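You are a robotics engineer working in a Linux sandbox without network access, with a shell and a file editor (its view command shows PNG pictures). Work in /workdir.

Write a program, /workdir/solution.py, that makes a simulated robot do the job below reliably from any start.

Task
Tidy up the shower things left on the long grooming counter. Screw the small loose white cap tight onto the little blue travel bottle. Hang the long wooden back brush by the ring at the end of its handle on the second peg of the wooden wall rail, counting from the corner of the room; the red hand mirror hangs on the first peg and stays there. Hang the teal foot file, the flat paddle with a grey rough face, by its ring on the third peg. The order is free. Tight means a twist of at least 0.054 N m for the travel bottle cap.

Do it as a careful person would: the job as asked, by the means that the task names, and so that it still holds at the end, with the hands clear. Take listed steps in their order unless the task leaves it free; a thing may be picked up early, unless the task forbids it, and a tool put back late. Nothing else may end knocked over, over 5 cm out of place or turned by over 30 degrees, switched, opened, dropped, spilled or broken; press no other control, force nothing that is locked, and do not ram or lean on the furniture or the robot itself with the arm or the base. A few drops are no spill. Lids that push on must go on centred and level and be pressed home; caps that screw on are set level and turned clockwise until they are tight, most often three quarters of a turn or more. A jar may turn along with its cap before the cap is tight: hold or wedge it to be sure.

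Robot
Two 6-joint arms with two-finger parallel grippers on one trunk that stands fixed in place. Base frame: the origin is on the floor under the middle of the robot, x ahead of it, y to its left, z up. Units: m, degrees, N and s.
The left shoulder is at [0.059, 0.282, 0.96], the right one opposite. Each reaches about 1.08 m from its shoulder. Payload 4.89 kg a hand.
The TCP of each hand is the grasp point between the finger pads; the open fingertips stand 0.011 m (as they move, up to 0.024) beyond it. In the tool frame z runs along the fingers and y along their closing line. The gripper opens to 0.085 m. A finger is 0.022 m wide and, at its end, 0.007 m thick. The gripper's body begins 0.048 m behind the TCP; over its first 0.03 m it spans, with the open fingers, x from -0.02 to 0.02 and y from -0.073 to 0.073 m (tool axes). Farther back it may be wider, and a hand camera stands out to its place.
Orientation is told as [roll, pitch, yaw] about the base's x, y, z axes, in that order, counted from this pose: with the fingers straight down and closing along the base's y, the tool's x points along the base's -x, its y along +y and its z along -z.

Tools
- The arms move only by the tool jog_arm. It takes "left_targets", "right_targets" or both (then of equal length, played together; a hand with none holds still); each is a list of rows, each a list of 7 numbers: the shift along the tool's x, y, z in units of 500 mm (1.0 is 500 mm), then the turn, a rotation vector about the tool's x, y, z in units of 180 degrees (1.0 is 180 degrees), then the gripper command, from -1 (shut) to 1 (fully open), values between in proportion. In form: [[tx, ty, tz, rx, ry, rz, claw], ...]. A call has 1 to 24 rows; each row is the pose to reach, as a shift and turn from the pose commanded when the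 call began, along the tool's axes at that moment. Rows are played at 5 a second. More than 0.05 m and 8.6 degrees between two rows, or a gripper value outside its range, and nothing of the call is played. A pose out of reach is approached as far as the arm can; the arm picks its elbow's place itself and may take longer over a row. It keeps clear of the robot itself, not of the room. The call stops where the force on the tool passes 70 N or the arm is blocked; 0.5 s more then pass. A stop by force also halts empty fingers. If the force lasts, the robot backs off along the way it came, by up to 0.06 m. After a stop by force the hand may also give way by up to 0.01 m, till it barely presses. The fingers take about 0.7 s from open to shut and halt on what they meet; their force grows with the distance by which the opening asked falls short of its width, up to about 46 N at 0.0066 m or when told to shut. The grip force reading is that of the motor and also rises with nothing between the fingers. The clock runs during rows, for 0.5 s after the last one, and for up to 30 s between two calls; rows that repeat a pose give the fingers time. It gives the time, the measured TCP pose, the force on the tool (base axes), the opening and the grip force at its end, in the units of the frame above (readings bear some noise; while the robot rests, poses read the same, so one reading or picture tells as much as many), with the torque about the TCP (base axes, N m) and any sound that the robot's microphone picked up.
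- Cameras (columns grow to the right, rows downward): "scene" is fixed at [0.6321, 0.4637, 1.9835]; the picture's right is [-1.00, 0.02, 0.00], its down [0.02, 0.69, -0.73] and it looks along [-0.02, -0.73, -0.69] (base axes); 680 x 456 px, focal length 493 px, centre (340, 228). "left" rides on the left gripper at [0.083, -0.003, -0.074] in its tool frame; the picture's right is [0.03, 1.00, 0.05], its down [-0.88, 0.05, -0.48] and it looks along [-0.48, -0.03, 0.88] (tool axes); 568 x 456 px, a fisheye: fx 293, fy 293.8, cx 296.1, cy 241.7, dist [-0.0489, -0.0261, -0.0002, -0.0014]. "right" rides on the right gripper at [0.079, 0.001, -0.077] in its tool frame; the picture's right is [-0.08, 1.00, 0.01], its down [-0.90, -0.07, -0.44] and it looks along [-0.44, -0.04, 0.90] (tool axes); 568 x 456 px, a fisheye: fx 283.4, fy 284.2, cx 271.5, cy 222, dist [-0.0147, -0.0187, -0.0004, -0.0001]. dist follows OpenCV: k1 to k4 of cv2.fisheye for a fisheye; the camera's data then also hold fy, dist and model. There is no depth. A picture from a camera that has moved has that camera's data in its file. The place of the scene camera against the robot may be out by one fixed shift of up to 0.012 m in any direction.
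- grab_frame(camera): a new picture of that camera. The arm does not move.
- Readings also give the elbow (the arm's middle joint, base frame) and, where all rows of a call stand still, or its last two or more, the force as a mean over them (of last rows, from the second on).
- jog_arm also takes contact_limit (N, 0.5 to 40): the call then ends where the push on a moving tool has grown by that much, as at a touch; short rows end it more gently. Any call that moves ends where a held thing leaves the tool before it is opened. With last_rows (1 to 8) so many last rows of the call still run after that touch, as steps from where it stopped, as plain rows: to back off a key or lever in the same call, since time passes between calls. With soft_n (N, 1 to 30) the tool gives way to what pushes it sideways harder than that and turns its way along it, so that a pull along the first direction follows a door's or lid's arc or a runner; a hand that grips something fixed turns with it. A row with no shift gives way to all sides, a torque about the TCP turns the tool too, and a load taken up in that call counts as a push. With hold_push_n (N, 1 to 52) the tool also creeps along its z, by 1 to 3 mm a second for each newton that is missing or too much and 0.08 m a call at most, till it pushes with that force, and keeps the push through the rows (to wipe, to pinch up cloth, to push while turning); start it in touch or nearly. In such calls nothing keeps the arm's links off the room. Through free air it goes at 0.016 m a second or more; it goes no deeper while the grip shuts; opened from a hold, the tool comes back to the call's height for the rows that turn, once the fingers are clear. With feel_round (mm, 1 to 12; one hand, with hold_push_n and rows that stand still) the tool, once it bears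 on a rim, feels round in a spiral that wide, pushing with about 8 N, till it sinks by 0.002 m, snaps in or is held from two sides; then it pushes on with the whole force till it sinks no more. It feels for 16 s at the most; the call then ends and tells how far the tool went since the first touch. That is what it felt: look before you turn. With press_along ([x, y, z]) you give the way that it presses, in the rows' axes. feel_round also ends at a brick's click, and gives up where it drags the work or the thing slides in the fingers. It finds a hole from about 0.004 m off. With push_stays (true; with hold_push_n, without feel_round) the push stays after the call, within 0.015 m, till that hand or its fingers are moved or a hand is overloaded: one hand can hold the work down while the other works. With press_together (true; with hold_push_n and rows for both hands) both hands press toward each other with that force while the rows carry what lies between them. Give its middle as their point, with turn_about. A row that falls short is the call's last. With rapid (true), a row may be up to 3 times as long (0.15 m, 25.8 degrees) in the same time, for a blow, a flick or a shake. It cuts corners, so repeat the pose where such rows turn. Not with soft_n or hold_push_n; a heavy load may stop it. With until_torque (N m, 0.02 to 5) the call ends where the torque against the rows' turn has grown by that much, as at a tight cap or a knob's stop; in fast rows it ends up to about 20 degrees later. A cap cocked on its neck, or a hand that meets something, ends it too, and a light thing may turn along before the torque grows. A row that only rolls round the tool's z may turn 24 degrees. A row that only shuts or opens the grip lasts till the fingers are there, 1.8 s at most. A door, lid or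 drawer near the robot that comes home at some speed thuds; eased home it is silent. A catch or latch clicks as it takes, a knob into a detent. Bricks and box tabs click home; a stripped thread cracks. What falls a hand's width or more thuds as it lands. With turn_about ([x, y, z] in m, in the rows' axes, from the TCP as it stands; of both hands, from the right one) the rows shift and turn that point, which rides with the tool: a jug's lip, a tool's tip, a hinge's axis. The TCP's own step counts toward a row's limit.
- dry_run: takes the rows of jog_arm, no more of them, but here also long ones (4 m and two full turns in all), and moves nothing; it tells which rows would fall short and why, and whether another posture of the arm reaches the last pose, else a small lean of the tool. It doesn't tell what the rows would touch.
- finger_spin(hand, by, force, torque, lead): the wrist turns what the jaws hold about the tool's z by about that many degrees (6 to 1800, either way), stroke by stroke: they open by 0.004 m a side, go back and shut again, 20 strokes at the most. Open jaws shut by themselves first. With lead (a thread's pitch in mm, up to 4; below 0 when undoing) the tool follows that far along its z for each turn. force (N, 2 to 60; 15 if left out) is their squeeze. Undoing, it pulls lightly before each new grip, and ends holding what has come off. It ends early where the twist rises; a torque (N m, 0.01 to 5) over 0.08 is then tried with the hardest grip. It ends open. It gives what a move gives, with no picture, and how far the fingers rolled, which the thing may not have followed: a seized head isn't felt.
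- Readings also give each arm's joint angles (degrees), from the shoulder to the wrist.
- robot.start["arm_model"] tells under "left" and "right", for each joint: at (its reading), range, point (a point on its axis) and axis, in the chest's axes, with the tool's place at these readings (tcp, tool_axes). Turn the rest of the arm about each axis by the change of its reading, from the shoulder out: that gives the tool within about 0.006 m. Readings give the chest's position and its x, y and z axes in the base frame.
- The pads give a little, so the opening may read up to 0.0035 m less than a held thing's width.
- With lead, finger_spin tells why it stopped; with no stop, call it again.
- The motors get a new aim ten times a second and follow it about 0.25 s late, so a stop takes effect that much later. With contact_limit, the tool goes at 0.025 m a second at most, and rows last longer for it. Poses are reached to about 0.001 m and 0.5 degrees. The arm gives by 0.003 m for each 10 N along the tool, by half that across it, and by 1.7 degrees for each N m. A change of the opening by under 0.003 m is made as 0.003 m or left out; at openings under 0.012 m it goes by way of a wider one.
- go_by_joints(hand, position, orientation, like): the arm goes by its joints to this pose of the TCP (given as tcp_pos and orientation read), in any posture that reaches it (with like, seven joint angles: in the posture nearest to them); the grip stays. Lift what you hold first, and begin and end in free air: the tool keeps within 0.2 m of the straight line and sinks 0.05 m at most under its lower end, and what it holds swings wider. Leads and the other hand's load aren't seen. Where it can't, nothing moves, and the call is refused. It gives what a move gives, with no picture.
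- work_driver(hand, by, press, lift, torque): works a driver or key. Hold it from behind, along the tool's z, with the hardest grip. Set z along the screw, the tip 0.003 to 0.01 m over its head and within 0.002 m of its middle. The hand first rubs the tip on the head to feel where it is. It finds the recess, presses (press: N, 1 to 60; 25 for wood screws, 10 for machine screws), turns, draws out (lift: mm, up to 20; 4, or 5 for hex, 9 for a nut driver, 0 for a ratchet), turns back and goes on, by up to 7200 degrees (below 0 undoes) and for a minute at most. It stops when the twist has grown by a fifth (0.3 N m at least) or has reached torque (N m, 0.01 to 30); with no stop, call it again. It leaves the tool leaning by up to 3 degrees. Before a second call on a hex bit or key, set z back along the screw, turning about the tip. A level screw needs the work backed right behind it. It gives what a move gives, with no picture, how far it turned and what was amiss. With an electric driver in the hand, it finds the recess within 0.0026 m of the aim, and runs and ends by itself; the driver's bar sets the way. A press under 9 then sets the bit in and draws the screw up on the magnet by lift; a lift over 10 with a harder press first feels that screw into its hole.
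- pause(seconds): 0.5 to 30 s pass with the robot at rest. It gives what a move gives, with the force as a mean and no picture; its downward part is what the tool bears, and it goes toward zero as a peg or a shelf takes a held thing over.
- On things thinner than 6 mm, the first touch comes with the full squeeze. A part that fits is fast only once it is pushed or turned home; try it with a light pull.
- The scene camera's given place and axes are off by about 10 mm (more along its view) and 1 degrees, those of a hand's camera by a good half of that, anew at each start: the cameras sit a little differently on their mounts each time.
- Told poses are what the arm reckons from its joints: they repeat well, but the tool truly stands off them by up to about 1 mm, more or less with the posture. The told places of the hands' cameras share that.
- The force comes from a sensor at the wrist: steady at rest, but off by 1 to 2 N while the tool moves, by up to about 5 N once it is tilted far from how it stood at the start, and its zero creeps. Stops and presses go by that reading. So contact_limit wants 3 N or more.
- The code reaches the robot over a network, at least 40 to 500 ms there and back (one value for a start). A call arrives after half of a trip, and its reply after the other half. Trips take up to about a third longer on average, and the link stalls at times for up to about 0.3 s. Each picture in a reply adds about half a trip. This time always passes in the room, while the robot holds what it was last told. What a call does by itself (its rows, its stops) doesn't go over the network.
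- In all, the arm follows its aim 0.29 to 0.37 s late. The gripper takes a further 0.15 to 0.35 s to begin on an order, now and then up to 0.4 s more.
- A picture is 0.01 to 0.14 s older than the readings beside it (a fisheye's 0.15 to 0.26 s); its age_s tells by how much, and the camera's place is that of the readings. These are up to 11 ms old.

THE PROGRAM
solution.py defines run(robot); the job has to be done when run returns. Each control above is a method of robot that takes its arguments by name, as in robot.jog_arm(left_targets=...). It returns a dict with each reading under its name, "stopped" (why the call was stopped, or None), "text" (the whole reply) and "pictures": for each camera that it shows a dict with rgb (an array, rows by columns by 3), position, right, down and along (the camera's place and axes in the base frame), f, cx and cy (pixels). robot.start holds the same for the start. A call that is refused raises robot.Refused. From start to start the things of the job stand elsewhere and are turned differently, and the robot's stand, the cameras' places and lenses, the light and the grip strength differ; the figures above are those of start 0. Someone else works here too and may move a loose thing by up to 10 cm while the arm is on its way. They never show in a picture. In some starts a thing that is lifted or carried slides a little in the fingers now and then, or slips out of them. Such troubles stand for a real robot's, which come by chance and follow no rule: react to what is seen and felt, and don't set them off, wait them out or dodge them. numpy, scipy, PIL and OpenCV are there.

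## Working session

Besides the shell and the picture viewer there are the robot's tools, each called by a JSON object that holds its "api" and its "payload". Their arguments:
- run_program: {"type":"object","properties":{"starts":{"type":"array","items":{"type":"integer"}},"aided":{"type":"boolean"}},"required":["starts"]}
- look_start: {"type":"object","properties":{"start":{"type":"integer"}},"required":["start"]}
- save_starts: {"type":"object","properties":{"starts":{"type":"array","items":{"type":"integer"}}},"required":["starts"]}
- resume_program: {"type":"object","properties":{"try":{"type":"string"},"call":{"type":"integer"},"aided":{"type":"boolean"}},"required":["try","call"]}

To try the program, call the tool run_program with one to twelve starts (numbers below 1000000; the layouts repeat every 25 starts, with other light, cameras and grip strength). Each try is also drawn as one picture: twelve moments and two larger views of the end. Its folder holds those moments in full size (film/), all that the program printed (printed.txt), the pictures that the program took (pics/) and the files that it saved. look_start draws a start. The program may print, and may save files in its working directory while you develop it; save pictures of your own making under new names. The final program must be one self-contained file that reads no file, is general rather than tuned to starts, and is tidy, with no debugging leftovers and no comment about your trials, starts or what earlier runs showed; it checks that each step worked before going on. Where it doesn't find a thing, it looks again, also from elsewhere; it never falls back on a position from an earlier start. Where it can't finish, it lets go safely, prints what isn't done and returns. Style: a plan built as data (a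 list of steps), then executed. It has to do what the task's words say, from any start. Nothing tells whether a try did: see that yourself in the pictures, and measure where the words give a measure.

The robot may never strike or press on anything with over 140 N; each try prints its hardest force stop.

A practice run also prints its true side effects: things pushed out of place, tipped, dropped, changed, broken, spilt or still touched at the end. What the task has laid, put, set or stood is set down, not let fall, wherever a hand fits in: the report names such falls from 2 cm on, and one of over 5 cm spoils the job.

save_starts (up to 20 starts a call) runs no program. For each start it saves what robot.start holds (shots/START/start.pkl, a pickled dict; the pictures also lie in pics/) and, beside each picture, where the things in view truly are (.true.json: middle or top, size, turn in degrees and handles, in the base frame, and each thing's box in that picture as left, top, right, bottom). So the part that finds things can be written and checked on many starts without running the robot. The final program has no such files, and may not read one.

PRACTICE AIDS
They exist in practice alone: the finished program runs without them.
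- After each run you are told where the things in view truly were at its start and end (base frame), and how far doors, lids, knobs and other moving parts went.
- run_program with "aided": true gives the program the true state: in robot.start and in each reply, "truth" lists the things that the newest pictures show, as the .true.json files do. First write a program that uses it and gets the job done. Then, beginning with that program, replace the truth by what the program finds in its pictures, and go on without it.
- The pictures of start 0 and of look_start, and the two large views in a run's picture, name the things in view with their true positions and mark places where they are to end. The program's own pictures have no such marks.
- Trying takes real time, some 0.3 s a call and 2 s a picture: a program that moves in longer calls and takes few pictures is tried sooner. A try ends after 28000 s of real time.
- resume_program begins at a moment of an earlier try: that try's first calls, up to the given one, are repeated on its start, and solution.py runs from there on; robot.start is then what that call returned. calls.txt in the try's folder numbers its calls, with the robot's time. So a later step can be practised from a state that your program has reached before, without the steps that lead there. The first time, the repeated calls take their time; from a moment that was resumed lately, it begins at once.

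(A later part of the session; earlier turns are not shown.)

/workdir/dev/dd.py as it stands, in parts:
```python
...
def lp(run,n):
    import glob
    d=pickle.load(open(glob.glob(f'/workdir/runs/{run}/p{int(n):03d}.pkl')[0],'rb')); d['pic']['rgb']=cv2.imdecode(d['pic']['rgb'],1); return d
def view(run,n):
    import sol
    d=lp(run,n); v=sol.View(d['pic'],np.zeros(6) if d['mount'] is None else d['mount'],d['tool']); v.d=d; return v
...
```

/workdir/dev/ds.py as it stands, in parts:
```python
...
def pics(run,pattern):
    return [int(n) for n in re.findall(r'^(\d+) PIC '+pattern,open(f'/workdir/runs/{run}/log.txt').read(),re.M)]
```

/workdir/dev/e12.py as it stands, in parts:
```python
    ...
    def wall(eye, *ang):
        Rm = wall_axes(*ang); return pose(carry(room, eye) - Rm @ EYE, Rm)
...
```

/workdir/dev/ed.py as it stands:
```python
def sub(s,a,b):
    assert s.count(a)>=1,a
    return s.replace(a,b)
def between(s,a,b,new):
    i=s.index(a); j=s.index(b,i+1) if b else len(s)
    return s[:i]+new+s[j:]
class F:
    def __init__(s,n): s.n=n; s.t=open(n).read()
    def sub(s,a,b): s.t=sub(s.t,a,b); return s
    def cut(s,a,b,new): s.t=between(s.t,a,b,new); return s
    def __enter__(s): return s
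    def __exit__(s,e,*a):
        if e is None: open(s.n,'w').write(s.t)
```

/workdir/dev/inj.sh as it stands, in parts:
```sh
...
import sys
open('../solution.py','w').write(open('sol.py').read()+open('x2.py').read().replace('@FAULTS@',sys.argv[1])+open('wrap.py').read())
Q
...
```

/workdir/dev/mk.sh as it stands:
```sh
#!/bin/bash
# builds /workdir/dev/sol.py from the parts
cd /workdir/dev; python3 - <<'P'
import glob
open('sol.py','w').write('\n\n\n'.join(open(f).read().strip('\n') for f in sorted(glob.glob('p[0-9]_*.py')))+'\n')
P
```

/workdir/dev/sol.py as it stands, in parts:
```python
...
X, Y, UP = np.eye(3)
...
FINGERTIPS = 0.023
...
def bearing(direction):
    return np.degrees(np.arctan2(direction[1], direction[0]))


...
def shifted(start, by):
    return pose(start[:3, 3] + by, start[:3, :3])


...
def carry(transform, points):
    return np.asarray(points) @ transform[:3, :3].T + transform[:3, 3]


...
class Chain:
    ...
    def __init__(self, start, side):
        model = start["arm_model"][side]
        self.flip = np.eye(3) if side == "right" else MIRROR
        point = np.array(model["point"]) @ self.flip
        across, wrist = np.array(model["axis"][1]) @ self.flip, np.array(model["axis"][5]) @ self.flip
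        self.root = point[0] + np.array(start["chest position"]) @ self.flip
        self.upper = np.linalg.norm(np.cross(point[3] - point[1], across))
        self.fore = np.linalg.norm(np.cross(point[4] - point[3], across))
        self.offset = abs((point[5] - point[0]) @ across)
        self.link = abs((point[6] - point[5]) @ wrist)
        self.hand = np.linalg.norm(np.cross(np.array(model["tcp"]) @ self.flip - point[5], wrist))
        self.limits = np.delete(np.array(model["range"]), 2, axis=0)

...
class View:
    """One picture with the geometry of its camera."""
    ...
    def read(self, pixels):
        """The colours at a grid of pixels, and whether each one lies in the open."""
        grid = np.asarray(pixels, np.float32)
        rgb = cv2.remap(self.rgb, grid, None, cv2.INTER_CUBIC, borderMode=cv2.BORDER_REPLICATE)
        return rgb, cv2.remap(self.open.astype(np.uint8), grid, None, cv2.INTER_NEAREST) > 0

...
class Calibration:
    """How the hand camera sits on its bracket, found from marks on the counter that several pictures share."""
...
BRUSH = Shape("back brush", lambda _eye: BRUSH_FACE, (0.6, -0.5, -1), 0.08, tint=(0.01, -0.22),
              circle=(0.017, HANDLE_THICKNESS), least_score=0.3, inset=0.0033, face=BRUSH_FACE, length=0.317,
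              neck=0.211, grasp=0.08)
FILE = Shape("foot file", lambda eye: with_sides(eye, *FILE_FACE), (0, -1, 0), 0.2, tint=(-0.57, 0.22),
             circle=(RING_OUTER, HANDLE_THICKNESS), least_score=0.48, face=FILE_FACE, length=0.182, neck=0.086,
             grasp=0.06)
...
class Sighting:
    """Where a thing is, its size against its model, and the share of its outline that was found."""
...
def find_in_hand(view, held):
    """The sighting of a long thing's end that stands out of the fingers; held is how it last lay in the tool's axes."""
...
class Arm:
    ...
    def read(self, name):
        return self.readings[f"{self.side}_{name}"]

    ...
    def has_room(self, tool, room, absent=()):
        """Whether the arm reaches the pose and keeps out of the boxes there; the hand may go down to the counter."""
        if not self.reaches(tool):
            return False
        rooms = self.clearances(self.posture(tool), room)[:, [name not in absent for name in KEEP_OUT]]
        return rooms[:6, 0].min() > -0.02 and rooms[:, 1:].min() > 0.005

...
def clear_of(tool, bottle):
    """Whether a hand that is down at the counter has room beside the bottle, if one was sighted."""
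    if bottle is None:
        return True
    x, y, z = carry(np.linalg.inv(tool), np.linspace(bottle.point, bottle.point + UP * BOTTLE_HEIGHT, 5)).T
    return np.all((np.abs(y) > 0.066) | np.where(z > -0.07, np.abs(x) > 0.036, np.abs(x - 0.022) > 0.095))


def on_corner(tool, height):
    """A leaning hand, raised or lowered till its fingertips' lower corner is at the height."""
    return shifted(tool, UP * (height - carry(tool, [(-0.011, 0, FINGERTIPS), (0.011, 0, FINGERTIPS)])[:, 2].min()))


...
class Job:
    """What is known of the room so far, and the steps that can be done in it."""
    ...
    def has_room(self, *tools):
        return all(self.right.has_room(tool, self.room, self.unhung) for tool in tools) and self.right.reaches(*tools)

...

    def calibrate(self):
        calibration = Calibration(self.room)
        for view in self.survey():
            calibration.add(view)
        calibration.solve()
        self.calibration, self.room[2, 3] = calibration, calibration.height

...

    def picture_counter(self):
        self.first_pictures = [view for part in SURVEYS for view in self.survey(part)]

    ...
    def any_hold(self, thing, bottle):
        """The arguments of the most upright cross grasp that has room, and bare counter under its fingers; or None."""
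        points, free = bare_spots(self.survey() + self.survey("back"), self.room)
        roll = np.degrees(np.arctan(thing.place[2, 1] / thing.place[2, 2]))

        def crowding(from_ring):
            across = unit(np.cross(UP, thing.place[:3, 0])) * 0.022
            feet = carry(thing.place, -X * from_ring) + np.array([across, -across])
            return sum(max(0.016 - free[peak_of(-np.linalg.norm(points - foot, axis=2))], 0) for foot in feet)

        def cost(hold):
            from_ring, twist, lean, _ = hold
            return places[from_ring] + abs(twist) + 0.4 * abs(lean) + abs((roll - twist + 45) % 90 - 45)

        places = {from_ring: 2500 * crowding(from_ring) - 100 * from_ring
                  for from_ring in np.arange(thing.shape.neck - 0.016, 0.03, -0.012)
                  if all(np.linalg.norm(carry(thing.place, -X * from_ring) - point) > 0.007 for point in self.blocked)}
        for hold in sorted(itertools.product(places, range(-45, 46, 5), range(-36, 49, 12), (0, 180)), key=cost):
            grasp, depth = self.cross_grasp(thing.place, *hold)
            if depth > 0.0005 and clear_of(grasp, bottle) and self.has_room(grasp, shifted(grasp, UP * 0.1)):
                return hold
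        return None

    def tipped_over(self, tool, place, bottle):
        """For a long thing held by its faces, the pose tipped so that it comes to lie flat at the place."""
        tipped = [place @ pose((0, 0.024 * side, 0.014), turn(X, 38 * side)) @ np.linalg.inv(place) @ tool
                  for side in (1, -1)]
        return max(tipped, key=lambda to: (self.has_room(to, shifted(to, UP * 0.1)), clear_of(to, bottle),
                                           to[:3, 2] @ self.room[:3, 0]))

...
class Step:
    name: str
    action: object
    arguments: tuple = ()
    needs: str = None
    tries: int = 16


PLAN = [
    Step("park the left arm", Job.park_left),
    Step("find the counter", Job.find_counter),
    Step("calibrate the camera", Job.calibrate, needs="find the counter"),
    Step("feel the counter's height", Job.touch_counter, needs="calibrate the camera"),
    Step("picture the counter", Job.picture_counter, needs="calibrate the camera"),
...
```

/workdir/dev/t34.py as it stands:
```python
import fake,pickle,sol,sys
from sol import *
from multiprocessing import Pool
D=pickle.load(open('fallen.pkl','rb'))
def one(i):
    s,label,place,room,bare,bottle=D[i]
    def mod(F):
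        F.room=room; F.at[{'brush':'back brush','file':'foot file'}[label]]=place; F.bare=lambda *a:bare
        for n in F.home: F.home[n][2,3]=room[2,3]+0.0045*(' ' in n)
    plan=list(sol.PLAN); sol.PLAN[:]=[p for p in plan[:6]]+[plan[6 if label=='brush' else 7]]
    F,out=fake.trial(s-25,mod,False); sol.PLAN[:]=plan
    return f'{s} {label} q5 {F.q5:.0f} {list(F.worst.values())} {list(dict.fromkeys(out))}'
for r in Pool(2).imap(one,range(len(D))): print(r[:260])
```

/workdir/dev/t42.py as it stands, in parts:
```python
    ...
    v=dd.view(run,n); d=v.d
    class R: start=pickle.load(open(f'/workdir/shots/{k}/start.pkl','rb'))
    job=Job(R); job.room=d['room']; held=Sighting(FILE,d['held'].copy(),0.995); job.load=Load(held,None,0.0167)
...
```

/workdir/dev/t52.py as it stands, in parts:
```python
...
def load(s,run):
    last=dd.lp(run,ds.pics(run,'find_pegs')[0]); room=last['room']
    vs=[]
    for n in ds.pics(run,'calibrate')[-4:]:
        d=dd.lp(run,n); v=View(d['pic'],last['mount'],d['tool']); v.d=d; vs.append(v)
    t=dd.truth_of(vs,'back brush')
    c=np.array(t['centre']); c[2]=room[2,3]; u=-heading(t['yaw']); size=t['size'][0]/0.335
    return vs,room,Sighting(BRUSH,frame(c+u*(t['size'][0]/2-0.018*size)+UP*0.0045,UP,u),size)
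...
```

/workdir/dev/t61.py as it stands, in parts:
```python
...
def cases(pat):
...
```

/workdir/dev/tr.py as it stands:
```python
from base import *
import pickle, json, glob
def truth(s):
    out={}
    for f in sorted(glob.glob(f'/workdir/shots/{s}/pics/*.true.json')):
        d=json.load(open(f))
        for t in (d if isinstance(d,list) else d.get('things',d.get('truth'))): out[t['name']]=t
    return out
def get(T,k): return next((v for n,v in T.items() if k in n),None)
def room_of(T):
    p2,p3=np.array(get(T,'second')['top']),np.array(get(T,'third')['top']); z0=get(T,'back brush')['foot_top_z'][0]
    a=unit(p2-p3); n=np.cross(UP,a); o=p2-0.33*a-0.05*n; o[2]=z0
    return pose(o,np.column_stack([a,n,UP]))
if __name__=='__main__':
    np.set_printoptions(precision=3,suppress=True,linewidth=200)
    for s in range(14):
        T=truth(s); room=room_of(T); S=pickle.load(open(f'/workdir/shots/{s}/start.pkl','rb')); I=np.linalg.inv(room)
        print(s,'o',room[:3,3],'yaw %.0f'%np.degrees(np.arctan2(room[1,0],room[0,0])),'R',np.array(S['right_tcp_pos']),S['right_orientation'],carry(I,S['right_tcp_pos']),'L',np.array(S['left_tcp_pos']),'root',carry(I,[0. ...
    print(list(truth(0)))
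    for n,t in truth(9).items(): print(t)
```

```bash
cd /workdir/dev; sed -i 's/pose((0, 0.024 \* side, 0.014)/pose((0, 0.012 * side, 0.016)/' p6_job.py; ./mk.sh; ls ../runs/030_start113 | grep -v pkl; sed -n 198,203p ../runs/030_start113/calls.txt | cut -c1-150; ls ../shots; cat > res.py <<'E'
# usage: res.py RUN first_step  -> solution.py that takes up a run's knowledge at a resumed moment
import sys,pickle,base64,cv2,numpy as np,dd,ds
run,first=sys.argv[1],int(sys.argv[2]); k=int(run.split('start')[1])%25
st=pickle.load(open(f'/workdir/shots/{k}/start.pkl','rb'))
P=[]
for n in ds.pics(run,'calibrate')[-4:]+ds.pics(run,'picture_counter')[-6:]:
    d=dd.lp(run,n); d['pic']['rgb']=cv2.imencode('.jpg',d['pic']['rgb'],[cv2.IMWRITE_JPEG_QUALITY,90])[1]; P.append((d['pic'],d['tool']))
d=dd.lp(run,ds.pics(run,'hang>')[0])
S=dict(P=P,room=d['room'],mount=d['mount'],pegs=d['pegs'],model={k:st[k] for k in ('arm_model','chest position')})
open('../solution.py','w').write(open('sol.py').read()+f'''
import pickle, base64
_K = pickle.loads(base64.b64decode({base64.b64encode(pickle.dumps(S))!r}))
_init = Job.__init__
def _resumed(job, robot):
    robot.start = dict(robot.start, **_K["model"])
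    _init(job, robot)
    job.room, job.pegs, job.left_rest = _K["room"], _K["pegs"], job.left.tool
    job.calibration = Calibration(job.room); job.calibration.mount = _K["mount"]
    job.first_pictures = [View(dict(p, rgb=cv2.imdecode(p["rgb"], 1)), _K["mount"], t) for p, t in _K["P"]]
    job.moved = {{BRUSH.name, FILE.name}}; job.unhung = set([BRUSH.name, FILE.name][{first}-6:])
Job.__init__ = _resumed
PLAN[:] = [replace(s, needs=None, tries=5) for s in PLAN[{first}:{int(sys.argv[3])}]]
'''+open('wrap.py').read())
E
python3 res.py 030_start113 7 8; ls -la ../solution.py
```

```text
calls.txt
film
film.png
log.txt
pics
printed.txt
solution.py
198 366.5 s grab_frame
199 368.3 s jog_arm
200 370.2 s jog_arm
201 374.1 s jog_arm
202 375.4 s pause
203 375.6 s grab_frame
0
1
10
11
12
13
2
3
4
5
6
7
8
9
-rw-r--r-- 1 agent agent 695986 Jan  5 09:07 ../solution.py
```

{"api": "resume_program", "payload": {"try": "030_start113", "call": 200, "aided": true}}

```text
start 113: the program ran to its end; ended at 752 s after 208 calls; force stops 0; side effects: none; picture: runs/031_start113/film.png
truly, at the start (base frame, m): travel shampoo bottle middle [0.85, -0.088, 0.897], turned -46.0 degrees; back brush middle [0.879, -0.379, 0.869], turned -95.0 degrees; second peg top [1.015, -0.644, 1.34], turned -177.0 degrees; pumice foot file middle [0.728, -0.414, 0.861], turned -60.0 degrees; third peg top [0.905, -0.649, 1.34], turned -177.0 degrees
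truly, at the end (base frame, m): travel shampoo bottle middle [0.85, -0.088, 0.897], turned -46.0 degrees; back brush middle [1.015, -0.63, 1.18], turned -12.0 degrees; second peg top [1.015, -0.644, 1.34], turned -177.0 degrees; pumice foot file middle [0.969, -0.581, 0.891], turned 170.0 degrees; third peg top [0.905, -0.649, 1.34], turned -177.0 degrees; hand mirror middle [1.125, -0.64, 1.243], turned 149.0 degrees; curling iron clamp middle [0.979, -0.494, 0.895], turned to -0.0 degrees (shut 0.0, open 22.0)
truly, parts that move: curling iron clamp turns from 0 (shut) to 22 (open) degrees: -0 at the start, -0 to -0 on the way, -0 at the end; battery tester test button slides from 0 (shut) to 3 (open) mm: -0 at the start, -0 to -0 on the way, -0 at the end; right counter top drawer slides from 0 (shut) to 504 (open) mm: 0 at the start, 0 to 0 on the way, 0 at the end; nail lamp start button slides from 0 (shut) to 3 (open) mm: -0 at the start, -0 to -0 on the way, -0 at the end; curling iron switch slides from 0 (shut) to 12 (open) mm: 0 at the start, 0 to 0 on the way, 0 at the end; electric toothbrush power button slides from 0 (shut) to 3 (open) mm: -0 at the start, -0 to -0 on the way, -0 at the end; sensor soap dispenser lid turns from 0 (shut) to 100 (open) degrees: -0 at the start, -0 to -0 on the way, -0 at the end
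hang the foot file: stopped in row 11 (right hand): the held thing left the tool; the commanded pose is now the measured one
hang the foot file: stopped in row 3 (right hand): the held thing left the tool; the commanded pose is now the measured one
hang the foot file: stopped in row 4 (right hand): the held thing left the tool; the commanded pose is now the measured one
hang the foot file: stopped in row 10 (right hand): the held thing left the tool; the commanded pose is now the measured one
hang the foot file: stopped in row 5 (right hand): the held thing left the tool; the commanded pose is now the measured one
Not done: hang the foot file
```

```bash
cd /workdir/dev; grep -E "TRUE foot|!!!!|find_fallen|set_down|>grip" ../runs/031_start113/log.txt | cut -c1-170
```

```text
      TRUE foot file [772.0, -293.0, 876.0] (106.0, 90) in hand [-11.7, 27.1, 231.5]
   = find_fallen FILE [794.7, -372.8, 875.5] yaw -73.8 size 1.000 support 0.90 in hand [-111.8, 289.2, 138.6] 6.1s
46 452.9 bring_into_the_open>take>grip r  [773.7, -306.0, 892.7] q6 -108.3 F [-0.5, -0.2, -0.1] Mz -0.01 w 0.0089 85.1 
      TRUE foot file [770.0, -294.0, 877.0] (107.0, 90) in hand [-12.4, 0.2, 15.9]
      TRUE foot file [771.0, -293.0, 985.0] (107.0, 90) in hand [-13.2, 0.0, 16.5]
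      TRUE foot file [792.0, -291.0, 1006.0] (107.0, 90) in hand [-12.7, 0.4, 17.1]
      TRUE foot file [722.0, -236.0, 1010.0] (92.0, 128) in hand [-12.9, 0.4, 17.1]
50 465.5 pick_by_handle>bring_into_the_open>set_down r {'contact_limit': 5} [712.4, -249.4, 908.3] q6 -89.5 F [1.6, 1.4, -1.4] Mz -0.08 w 0.0089 85.1 
      TRUE foot file [722.0, -236.0, 895.0] (92.0, 128) in hand [-13.0, 0.1, 16.7]
51 468.2 pick_by_handle>bring_into_the_open>set_down r {'contact_limit': 3} [712.2, -250.1, 891.6] q6 -89.9 F [1.8, 1.2, -1.2] Mz -0.07 w 0.0089 84.6 
      TRUE foot file [722.0, -237.0, 879.0] (92.0, 128) in hand [-12.5, -0.5, 16.4]
52 469.8 set_down>let_go>grip r  [712.2, -250.2, 891.6] q6 -89.9 F [1.8, 1.1, -1.2] Mz -0.05 w 0.0365 0.0 
      TRUE foot file [715.0, -237.0, 870.0] (94.0, 153) in hand [-12.9, 10.6, 19.2]
53 472.7 set_down>rise>glide r  [711.5, -250.1, 1001.3] q6 -89.9 F [1.9, 1.2, -1.4] Mz -0.06 w 0.0365 0.1 
      TRUE foot file [714.0, -238.0, 861.0] (94.0, 180) in hand [-11.2, 83.9, 112.5]
76 511.5 pick_by_handle>take>grip r  [716.3, -260.6, 880.6] q6 -92.2 F [-0.8, 0.1, 0.2] Mz -0.02 w 0.0173 85.0 
      TRUE foot file [714.0, -240.0, 965.0] (94.0, 154) in hand [-20.2, -0.1, 36.3]
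      TRUE foot file [756.0, -255.0, 978.0] (3.0, 150) in hand [-18.7, -0.2, 38.9]
      TRUE foot file [755.0, -293.0, 861.0] (67.0, 180) in hand [13.7, 9.2, 189.9]
!!!! hang the foot file: stopped in row 11 (right hand): the held thing left the tool; the commanded pose is now the measured one
80 522.7 recover>let_go>grip r  [766.7, -281.5, 1050.8] q6 -80.5 F [-1.1, -0.5, -0.7] Mz -0.04 w 0.0359 0.0 
103 560.0 pick_by_handle>take>grip r  [746.7, -313.7, 880.6] q6 -69.8 F [-0.2, -0.2, 0.3] Mz 0.0 w 0.0167 84.8 
      TRUE foot file [755.0, -292.0, 981.0] (67.0, 180) in hand [-23.0, 0.2, 20.0]
      TRUE foot file [755.0, -290.0, 861.0] (61.0, 180) in hand [-11.3, -4.9, 145.2]
!!!! hang the foot file: stopped in row 3 (right hand): the held thing left the tool; the commanded pose is now the measured one
106 566.4 recover>let_go>grip r  [744.0, -294.9, 1006.0] q6 -47.9 F [-0.7, -0.4, -0.6] Mz -0.03 w 0.0359 0.0 
129 602.9 pick_by_handle>take>grip r  [744.0, -309.6, 880.6] q6 -63.3 F [-0.4, -0.1, 0.4] Mz -0.01 w 0.0173 84.7 
      TRUE foot file [753.0, -293.0, 964.0] (61.0, 154) in hand [-19.6, -0.2, 37.5]
      TRUE foot file [757.0, -254.0, 979.0] (3.0, 154) in hand [-19.3, 0.1, 37.6]
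      TRUE foot file [769.0, -266.0, 1020.0] (93.0, 154) in hand [-19.5, -0.3, 36.9]
      TRUE foot file [787.0, -488.0, 1262.0] (95.0, 95) in hand [-18.1, 0.6, 38.4]
      TRUE foot file [863.0, -498.0, 861.0] (165.0, 180) in hand [-383.5, -4.2, 214.7]
!!!! hang the foot file: stopped in row 4 (right hand): the held thing left the tool; the commanded pose is now the measured one
137 621.1 recover>let_go>grip r  [862.2, -532.5, 1299.0] q6 -119.2 F [4.0, 3.8, -1.9] Mz -0.45 w 0.0359 0.2 
172 680.6 bring_into_the_open>take>grip r  [871.2, -499.5, 882.9] q6 -0.5 F [0.1, 0.2, 0.2] Mz 0.0 w 0.0173 84.7 
      TRUE foot file [863.0, -497.0, 861.0] (166.0, 180) in hand [12.8, 0.3, 19.7]
      TRUE foot file [863.0, -497.0, 979.0] (166.0, 180) in hand [12.7, 0.3, 20.2]
      TRUE foot file [836.0, -396.0, 861.0] (163.0, 180) in hand [32.7, -2.0, 150.2]
!!!! hang the foot file: stopped in row 10 (right hand): the held thing left the tool; the commanded pose is now the measured one
175 690.3 recover>let_go>grip r  [837.9, -394.5, 1014.7] q6 6.8 F [0.7, 0.1, -0.4] Mz -0.03 w 0.0359 0.0 
198 726.5 pick_by_handle>take>grip r  [857.5, -400.2, 881.1] q6 -170.4 F [-0.3, 0.5, 1.4] Mz -0.02 w 0.0175 84.6 
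      TRUE foot file [836.0, -395.0, 861.0] (163.0, 180) in hand [-22.1, -0.8, 20.2]
      TRUE foot file [836.0, -396.0, 982.0] (164.0, 180) in hand [-22.0, -0.1, 20.2]
      TRUE foot file [771.0, -260.0, 995.0] (17.0, 174) in hand [-21.6, 0.0, 21.0]
      TRUE foot file [759.0, -255.0, 996.0] (3.0, 175) in hand [-21.8, -0.2, 20.5]
      TRUE foot file [769.0, -263.0, 1036.0] (93.0, 175) in hand [-21.7, 0.2, 21.0]
      TRUE foot file [769.0, -263.0, 1037.0] (93.0, 175) in hand [-21.7, 0.3, 20.1]
      TRUE foot file [782.0, -490.0, 1260.0] (114.0, 96) in hand [-22.1, 0.1, 21.5]
      TRUE foot file [974.0, -583.0, 894.0] (169.0, 12) in hand [-379.4, -83.9, 128.4]
!!!! hang the foot file: stopped in row 5 (right hand): the held thing left the tool; the commanded pose is now the measured one
207 748.5 recover>let_go>grip r  [861.7, -549.4, 1285.6] q6 -166.6 F [5.4, 5.1, -3.2] Mz -0.84 w 0.0359 0.2 
      TRUE foot file [969.0, -581.0, 891.0] (170.0, 18) in hand [-382.4, -80.3, 124.6]
!!!! Not done: hang the foot file
```

```bash
cd /workdir/dev; sed -i 's/tries: int = 16/tries: int = 24/' p7_plan.py; ./mk.sh; cp sol.py ../solution.py; cat > t65.py <<'E'
# in-hand regression: new outline against the one of run 030, and against the truth
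import sys; sys.path.insert(0,'bak')
import glob,re,dd,numpy as np,sol,sol_030 as old
from sol import *
from multiprocessing import Pool
np.set_printoptions(precision=2,suppress=True,linewidth=220)
J=[]
for f in sorted(glob.glob('/workdir/runs/02[6-9]_start*/log.txt')+glob.glob('/workdir/runs/03*_start*/log.txt')):
    for n,who,name,size in re.findall(r'^(\d+) PIC (\S*)measure_ring\n(?:      TRUE.*\n)*   = best_fit (\w+ \w+) .* size ([\d.]+)',open(f).read(),re.M): J.append((f.split('/')[-2],int(n),'thread' in who,name,float(size)))
def one(j):
    run,n,_,name,size=j; v=dd.view(run,n); out=[]
    for M in (old,sol):
        sh=M.BRUSH if 'brush' in name else M.FILE
        f=M.find_in_hand(v,M.Sighting(sh,v.d['held'].copy(),size)); out+=[*carry(np.linalg.inv(v.tool),f.point)*1e3,f.support]
    return out
R=np.array(Pool(2).map(one,J))
for name in ('back brush','foot file'):
  for th in (0,1):
    k=np.array([j[3]==name and j[2]==th for j in J]); D=R[k,4:7]-R[k,:3]
    print(name,th,k.sum(),'diff mean',D.mean(0),'max',np.abs(D).max(0),'support old',np.sort(R[k,3])[[0,1,k.sum()//2]],'new',np.sort(R[k,7])[[0,1,k.sum()//2]])
E
time python3 t65.py; time python3 t50.py
```

```text
back brush 0 58 diff mean [ 0.01 -0.    0.02] max [0.09 0.01 0.17] support old [0.87 0.88 1.  ] new [0.86 0.87 1.  ]
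back brush 1 51 diff mean [ 0.03 -0.01 -0.02] max [0.65 0.2  1.09] support old [0.85 0.86 0.96] new [0.85 0.86 0.96]
foot file 0 64 diff mean [-0.   -0.    0.01] max [0.21 0.02 0.28] support old [0.85 0.91 1.  ] new [0.88 0.91 1.  ]
foot file 1 54 diff mean [ 0.02  0.   -0.02] max [0.94 0.2  1.23] support old [0.86 0.87 0.96] new [0.89 0.89 0.96]
brush med 0.35 [0.21 0.24 0.25 0.25 0.27 0.27] [104  81   1 102 113  10]
d med 0.57 [0.45 0.46 0.47 0.48 0.48 0.49] [104   1 102  81  80  10]
file med 0.44 [0.19 0.21 0.21 0.23 0.23 0.24] [113  36  63  13  38  88]
d med 0.58 [0.37 0.37 0.38 0.4  0.41 0.42] [113  63  36  88 111  11]
cap med 0.37 [0.26 0.27 0.33 0.33 0.33 0.33] [  7 113   3  60  38   4]
d med 0.50 [0.39 0.4  0.44 0.44 0.44 0.45] [  7 113  86  83  62  29]
bottle med 0.60 [0.21 0.25 0.29 0.31 0.36 0.36] [105  80  30   8  59  33]
d med 0.62 [0.29 0.33 0.35 0.4  0.41 0.41] [105  80  30   8  59 109]
real	0m35.885s
user	0m57.874s
sys	0m0.764s

real	3m25.801s
user	6m27.553s
sys	0m9.811s
```

```bash
cd /workdir/dev; sed -n '/^338 PIC/,$p' ../runs/026_start4/log.txt | grep -E "TRUE foot|!!!!|drag_by_head r \{|take r \{" | cut -c1-200 | head -14; python3 - <<'E'
from t61 import *
for c in cases('026_start4')[-2:]:
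    room=lp(c[0],c[1][0])['room']; print(carry(np.linalg.inv(room),c[3]['centre'])*1000,c[3]['yaw']-bearing(room[:3,0]),c[3]['tilt'],carry(np.linalg.inv(room),lp(c[0],c[1][0])['pegs'][3][:3,3])*1000)
E
```

```text
369 685.2 pick_by_handle>bring_into_the_open>take r {'contact_limit': 5} [645.9, -586.3, 940.2] q6 -16.8 F [0.4, 3.6, -1.9] Mz 0.03 w 0.0363 0.1 stopped in row 3 (right hand): the force on the tool ch
!!!! hang the foot file: the fingers met something beside the foot file
417 767.8 pick_by_handle>bring_into_the_open>take r {'contact_limit': 5} [633.5, -585.2, 934.8] q6 -16.9 F [-0.3, 3.5, -1.5] Mz 0.02 w 0.036 0.1 stopped in row 4 (right hand): the force on the tool ch
!!!! hang the foot file: the fingers met something beside the foot file
465 851.7 pick_by_handle>bring_into_the_open>take r {'contact_limit': 5} [652.6, -584.7, 940.9] q6 -26.3 F [0.4, 4.2, -1.6] Mz -0.07 w 0.0363 0.0 stopped in row 3 (right hand): the force on the tool c
!!!! hang the foot file: the fingers met something beside the foot file
513 934.3 pick_by_handle>bring_into_the_open>take r {'contact_limit': 5} [665.5, -585.2, 941.3] q6 -26.0 F [-0.3, 3.9, -1.3] Mz -0.08 w 0.0363 0.1 stopped in row 3 (right hand): the force on the tool 
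!!!! hang the foot file: the fingers met something beside the foot file
560 1016.6 pick_by_handle>bring_into_the_open>drag_by_head r {'contact_limit': 3} [740.1, -584.7, 912.5] q6 -116.7 F [0.5, 2.4, 0.6] Mz -0.02 w 0.0 60.5 stopped in row 14 (right hand): the force on th
      TRUE foot file [683.0, -606.0, 878.0] (0.0, 103) in hand [-14.9, 59.4, 33.9]
561 1021.9 pick_by_handle>bring_into_the_open>drag_by_head r {'hold_push_n': 4} [721.3, -458.8, 882.2] q6 -102.0 F [1.0, -2.6, 6.7] Mz -0.07 w 0.0 61.0 
!!!! hang the foot file: the foot file cannot be reached
!!!! hang the foot file: the foot file cannot be reached
!!!! hang the foot file: the foot file cannot be reached
[125.8  10.3  19.8] -1.0 90 [228.9  77.2 479.5]
[125.8   4.3  19.8] 0.0 103 [228.9  77.2 479.5]
```

```bash
cd /workdir/dev; cat > e_r.py <<'E'
from ed import F
with F('p6_job.py') as f:
    f.sub('''def on_corner(''','''def clear_of_wall(tool, room):
    """Whether the half-open fingers' tips and knuckles have room beside the rail's wall."""
    outermost = [(0, side * y, z) for side in (1, -1) for y, z in ((0.022, FINGERTIPS), (0.058, -0.05))]
    return carry(np.linalg.inv(room) @ tool, outermost)[:, 1].min() > 0


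def on_corner(''')
    f.sub('''            if depth > 0.0005 and clear_of(grasp, bottle) and self.has_room(grasp, shifted(grasp, UP * 0.1)):
''','''            if (depth > 0.0005 and clear_of(grasp, bottle) and clear_of_wall(grasp, self.room)
                    and self.has_room(grasp, shifted(grasp, UP * 0.1))):
''')
E
python3 e_r.py; ./mk.sh; awk 'length>120' sol.py; time timeout 550 python3 t34.py | sed 's/q5 [0-9]* \[[^]]*\]//' | cut -c1-200
```

```text
26 file  ['hold [0.07, -15.0, -24.0, 180.0] 0s', '1(33.0, 8.0, 0.0) turn 5', 'All done.']
27 brush  ['0(21.0, 8.0, 0.0) turn 4', 'All done.']
28 brush  ['hold [0.183, 0.0, -24.0, 180.0] 0s', '1(33.0, 8.0, 0.0) turn 5', 'All done.']
28 file  ['hold [0.058, 0.0, -24.0, 180.0] 0s', '1(33.0, 8.0, 0.0) turn 5', 'All done.']
29 brush  ['hold [0.195, -5.0, 0.0, 0.0] 0s', '1(33.0, 8.0, 0.0) turn 5', 'All done.']
29 file  ['hold [0.07, 0.0, -24.0, 180.0] 0s', '1(33.0, 8.0, 0.0) turn 5', 'All done.']
31 brush  ['hold [0.171, -20.0, 0.0, 180.0] 0s', '1(31.5, 8.0, 0.0) turn 5', 'All done.']
31 file  ['hold [0.07, -40.0, 0.0, 0.0] 0s', '1(33.0, 8.0, 0.0) turn 5', 'All done.']
32 brush  ['0(30.0, 8.0, 0.0) turn 5', 'All done.']
32 file  ['hold [0.07, 0.0, -24.0, 180.0] 0s', '1(28.5, 8.0, 0.0) turn 5', 'All done.']
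33 brush  ['hold [0.195, -15.0, -24.0, 180.0] 0s', '1(34.5, 8.0, 0.0) turn 5', 'All done.']
33 file  ['hold [0.07, 0.0, -12.0, 180.0] 0s', '1(34.5, 8.0, 0.0) turn 5', 'All done.']
34 brush  ['hold [0.195, -30.0, 0.0, 0.0] 1s', '1(31.5, 8.0, 0.0) turn 5', 'All done.']
34 file  ['hold [0.058, 0.0, -24.0, 180.0] 0s', '1(31.5, 8.0, 0.0) turn 5', 'All done.']
35 brush  ['hold [0.111, 0.0, -12.0, 180.0] 0s', '1(28.5, 8.0, 0.0) turn 5', 'All done.']
35 file  ['0(30.0, 8.0, 0.0) turn 5', 'All done.']
38 brush  ['0(27.0, 8.0, 8.0) turn 12', 'All done.']
real	0m16.656s
user	0m31.710s
sys	0m0.171s
```

```bash
cd /workdir/dev; cp sol.py ../solution.py; cp sol.py bak/sol_032.py; timeout 550 python3 fake.py 2>&1 | sed 's/q5.*\] \[/[/' | cut -c1-160; python3 -m pyflakes ../solution.py 2>&1 | head
```

```text
0 t 363 101 ['0(27.0, 8.0, 0.0) turn 5', '1(27.0, 8.0, 0.0) turn 5', 'All done.']
1 t 367 103 ['0(33.0, 8.0, 0.0) turn 5', '1(33.0, 8.0, 0.0) turn 5', 'All done.']
2 t 369 101 ['0(18.0, 8.0, 0.0) turn 4', '1(15.0, 8.0, 0.0) turn 6', 'All done.']
3 t 470 133 ['0(31.5, 8.0, 0.0) turn 5', '1(31.5, 8.0, 0.0) turn 5', 'carry 0.066', 'All done.']
4 t 469 133 ['0(30.0, 8.0, 0.0) turn 5', '1(30.0, 8.0, 0.0) turn 5', 'carry 0.060', 'All done.']
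5 t 371 103 ['0(34.5, 8.0, 8.0) turn 13', '1(30.0, 8.0, 0.0) turn 5', 'All done.']
6 t 367 103 ['0(31.5, 8.0, 0.0) turn 5', '1(31.5, 8.0, 0.0) turn 5', 'All done.']
7 t 357 99 ['0(28.5, 8.0, 0.0) turn 5', '1(27.0, 8.0, 0.0) turn 5', 'All done.']
8 t 363 102 ['0(33.0, 8.0, 8.0) turn 13', '1(33.0, 8.0, 0.0) turn 5', 'All done.']
9 t 366 103 ['0(31.5, 8.0, 0.0) turn 5', '1(31.5, 8.0, 0.0) turn 5', 'All done.']
10 t 363 101 ['0(28.5, 8.0, 0.0) turn 5', '1(27.0, 8.0, 0.0) turn 5', 'All done.']
11 t 368 103 ['0(34.5, 8.0, 0.0) turn 5', '1(34.5, 8.0, 0.0) turn 5', 'All done.']
12 t 364 101 ['0(39.0, 12.0, 0.0) turn 8', '1(28.5, 8.0, 0.0) turn 5', 'All done.']
13 t 364 101 ['0(30.0, 12.0, 0.0) turn 7', '1(21.0, 8.0, 0.0) turn 4', 'All done.']
python3.13: No module named pyflakes
```

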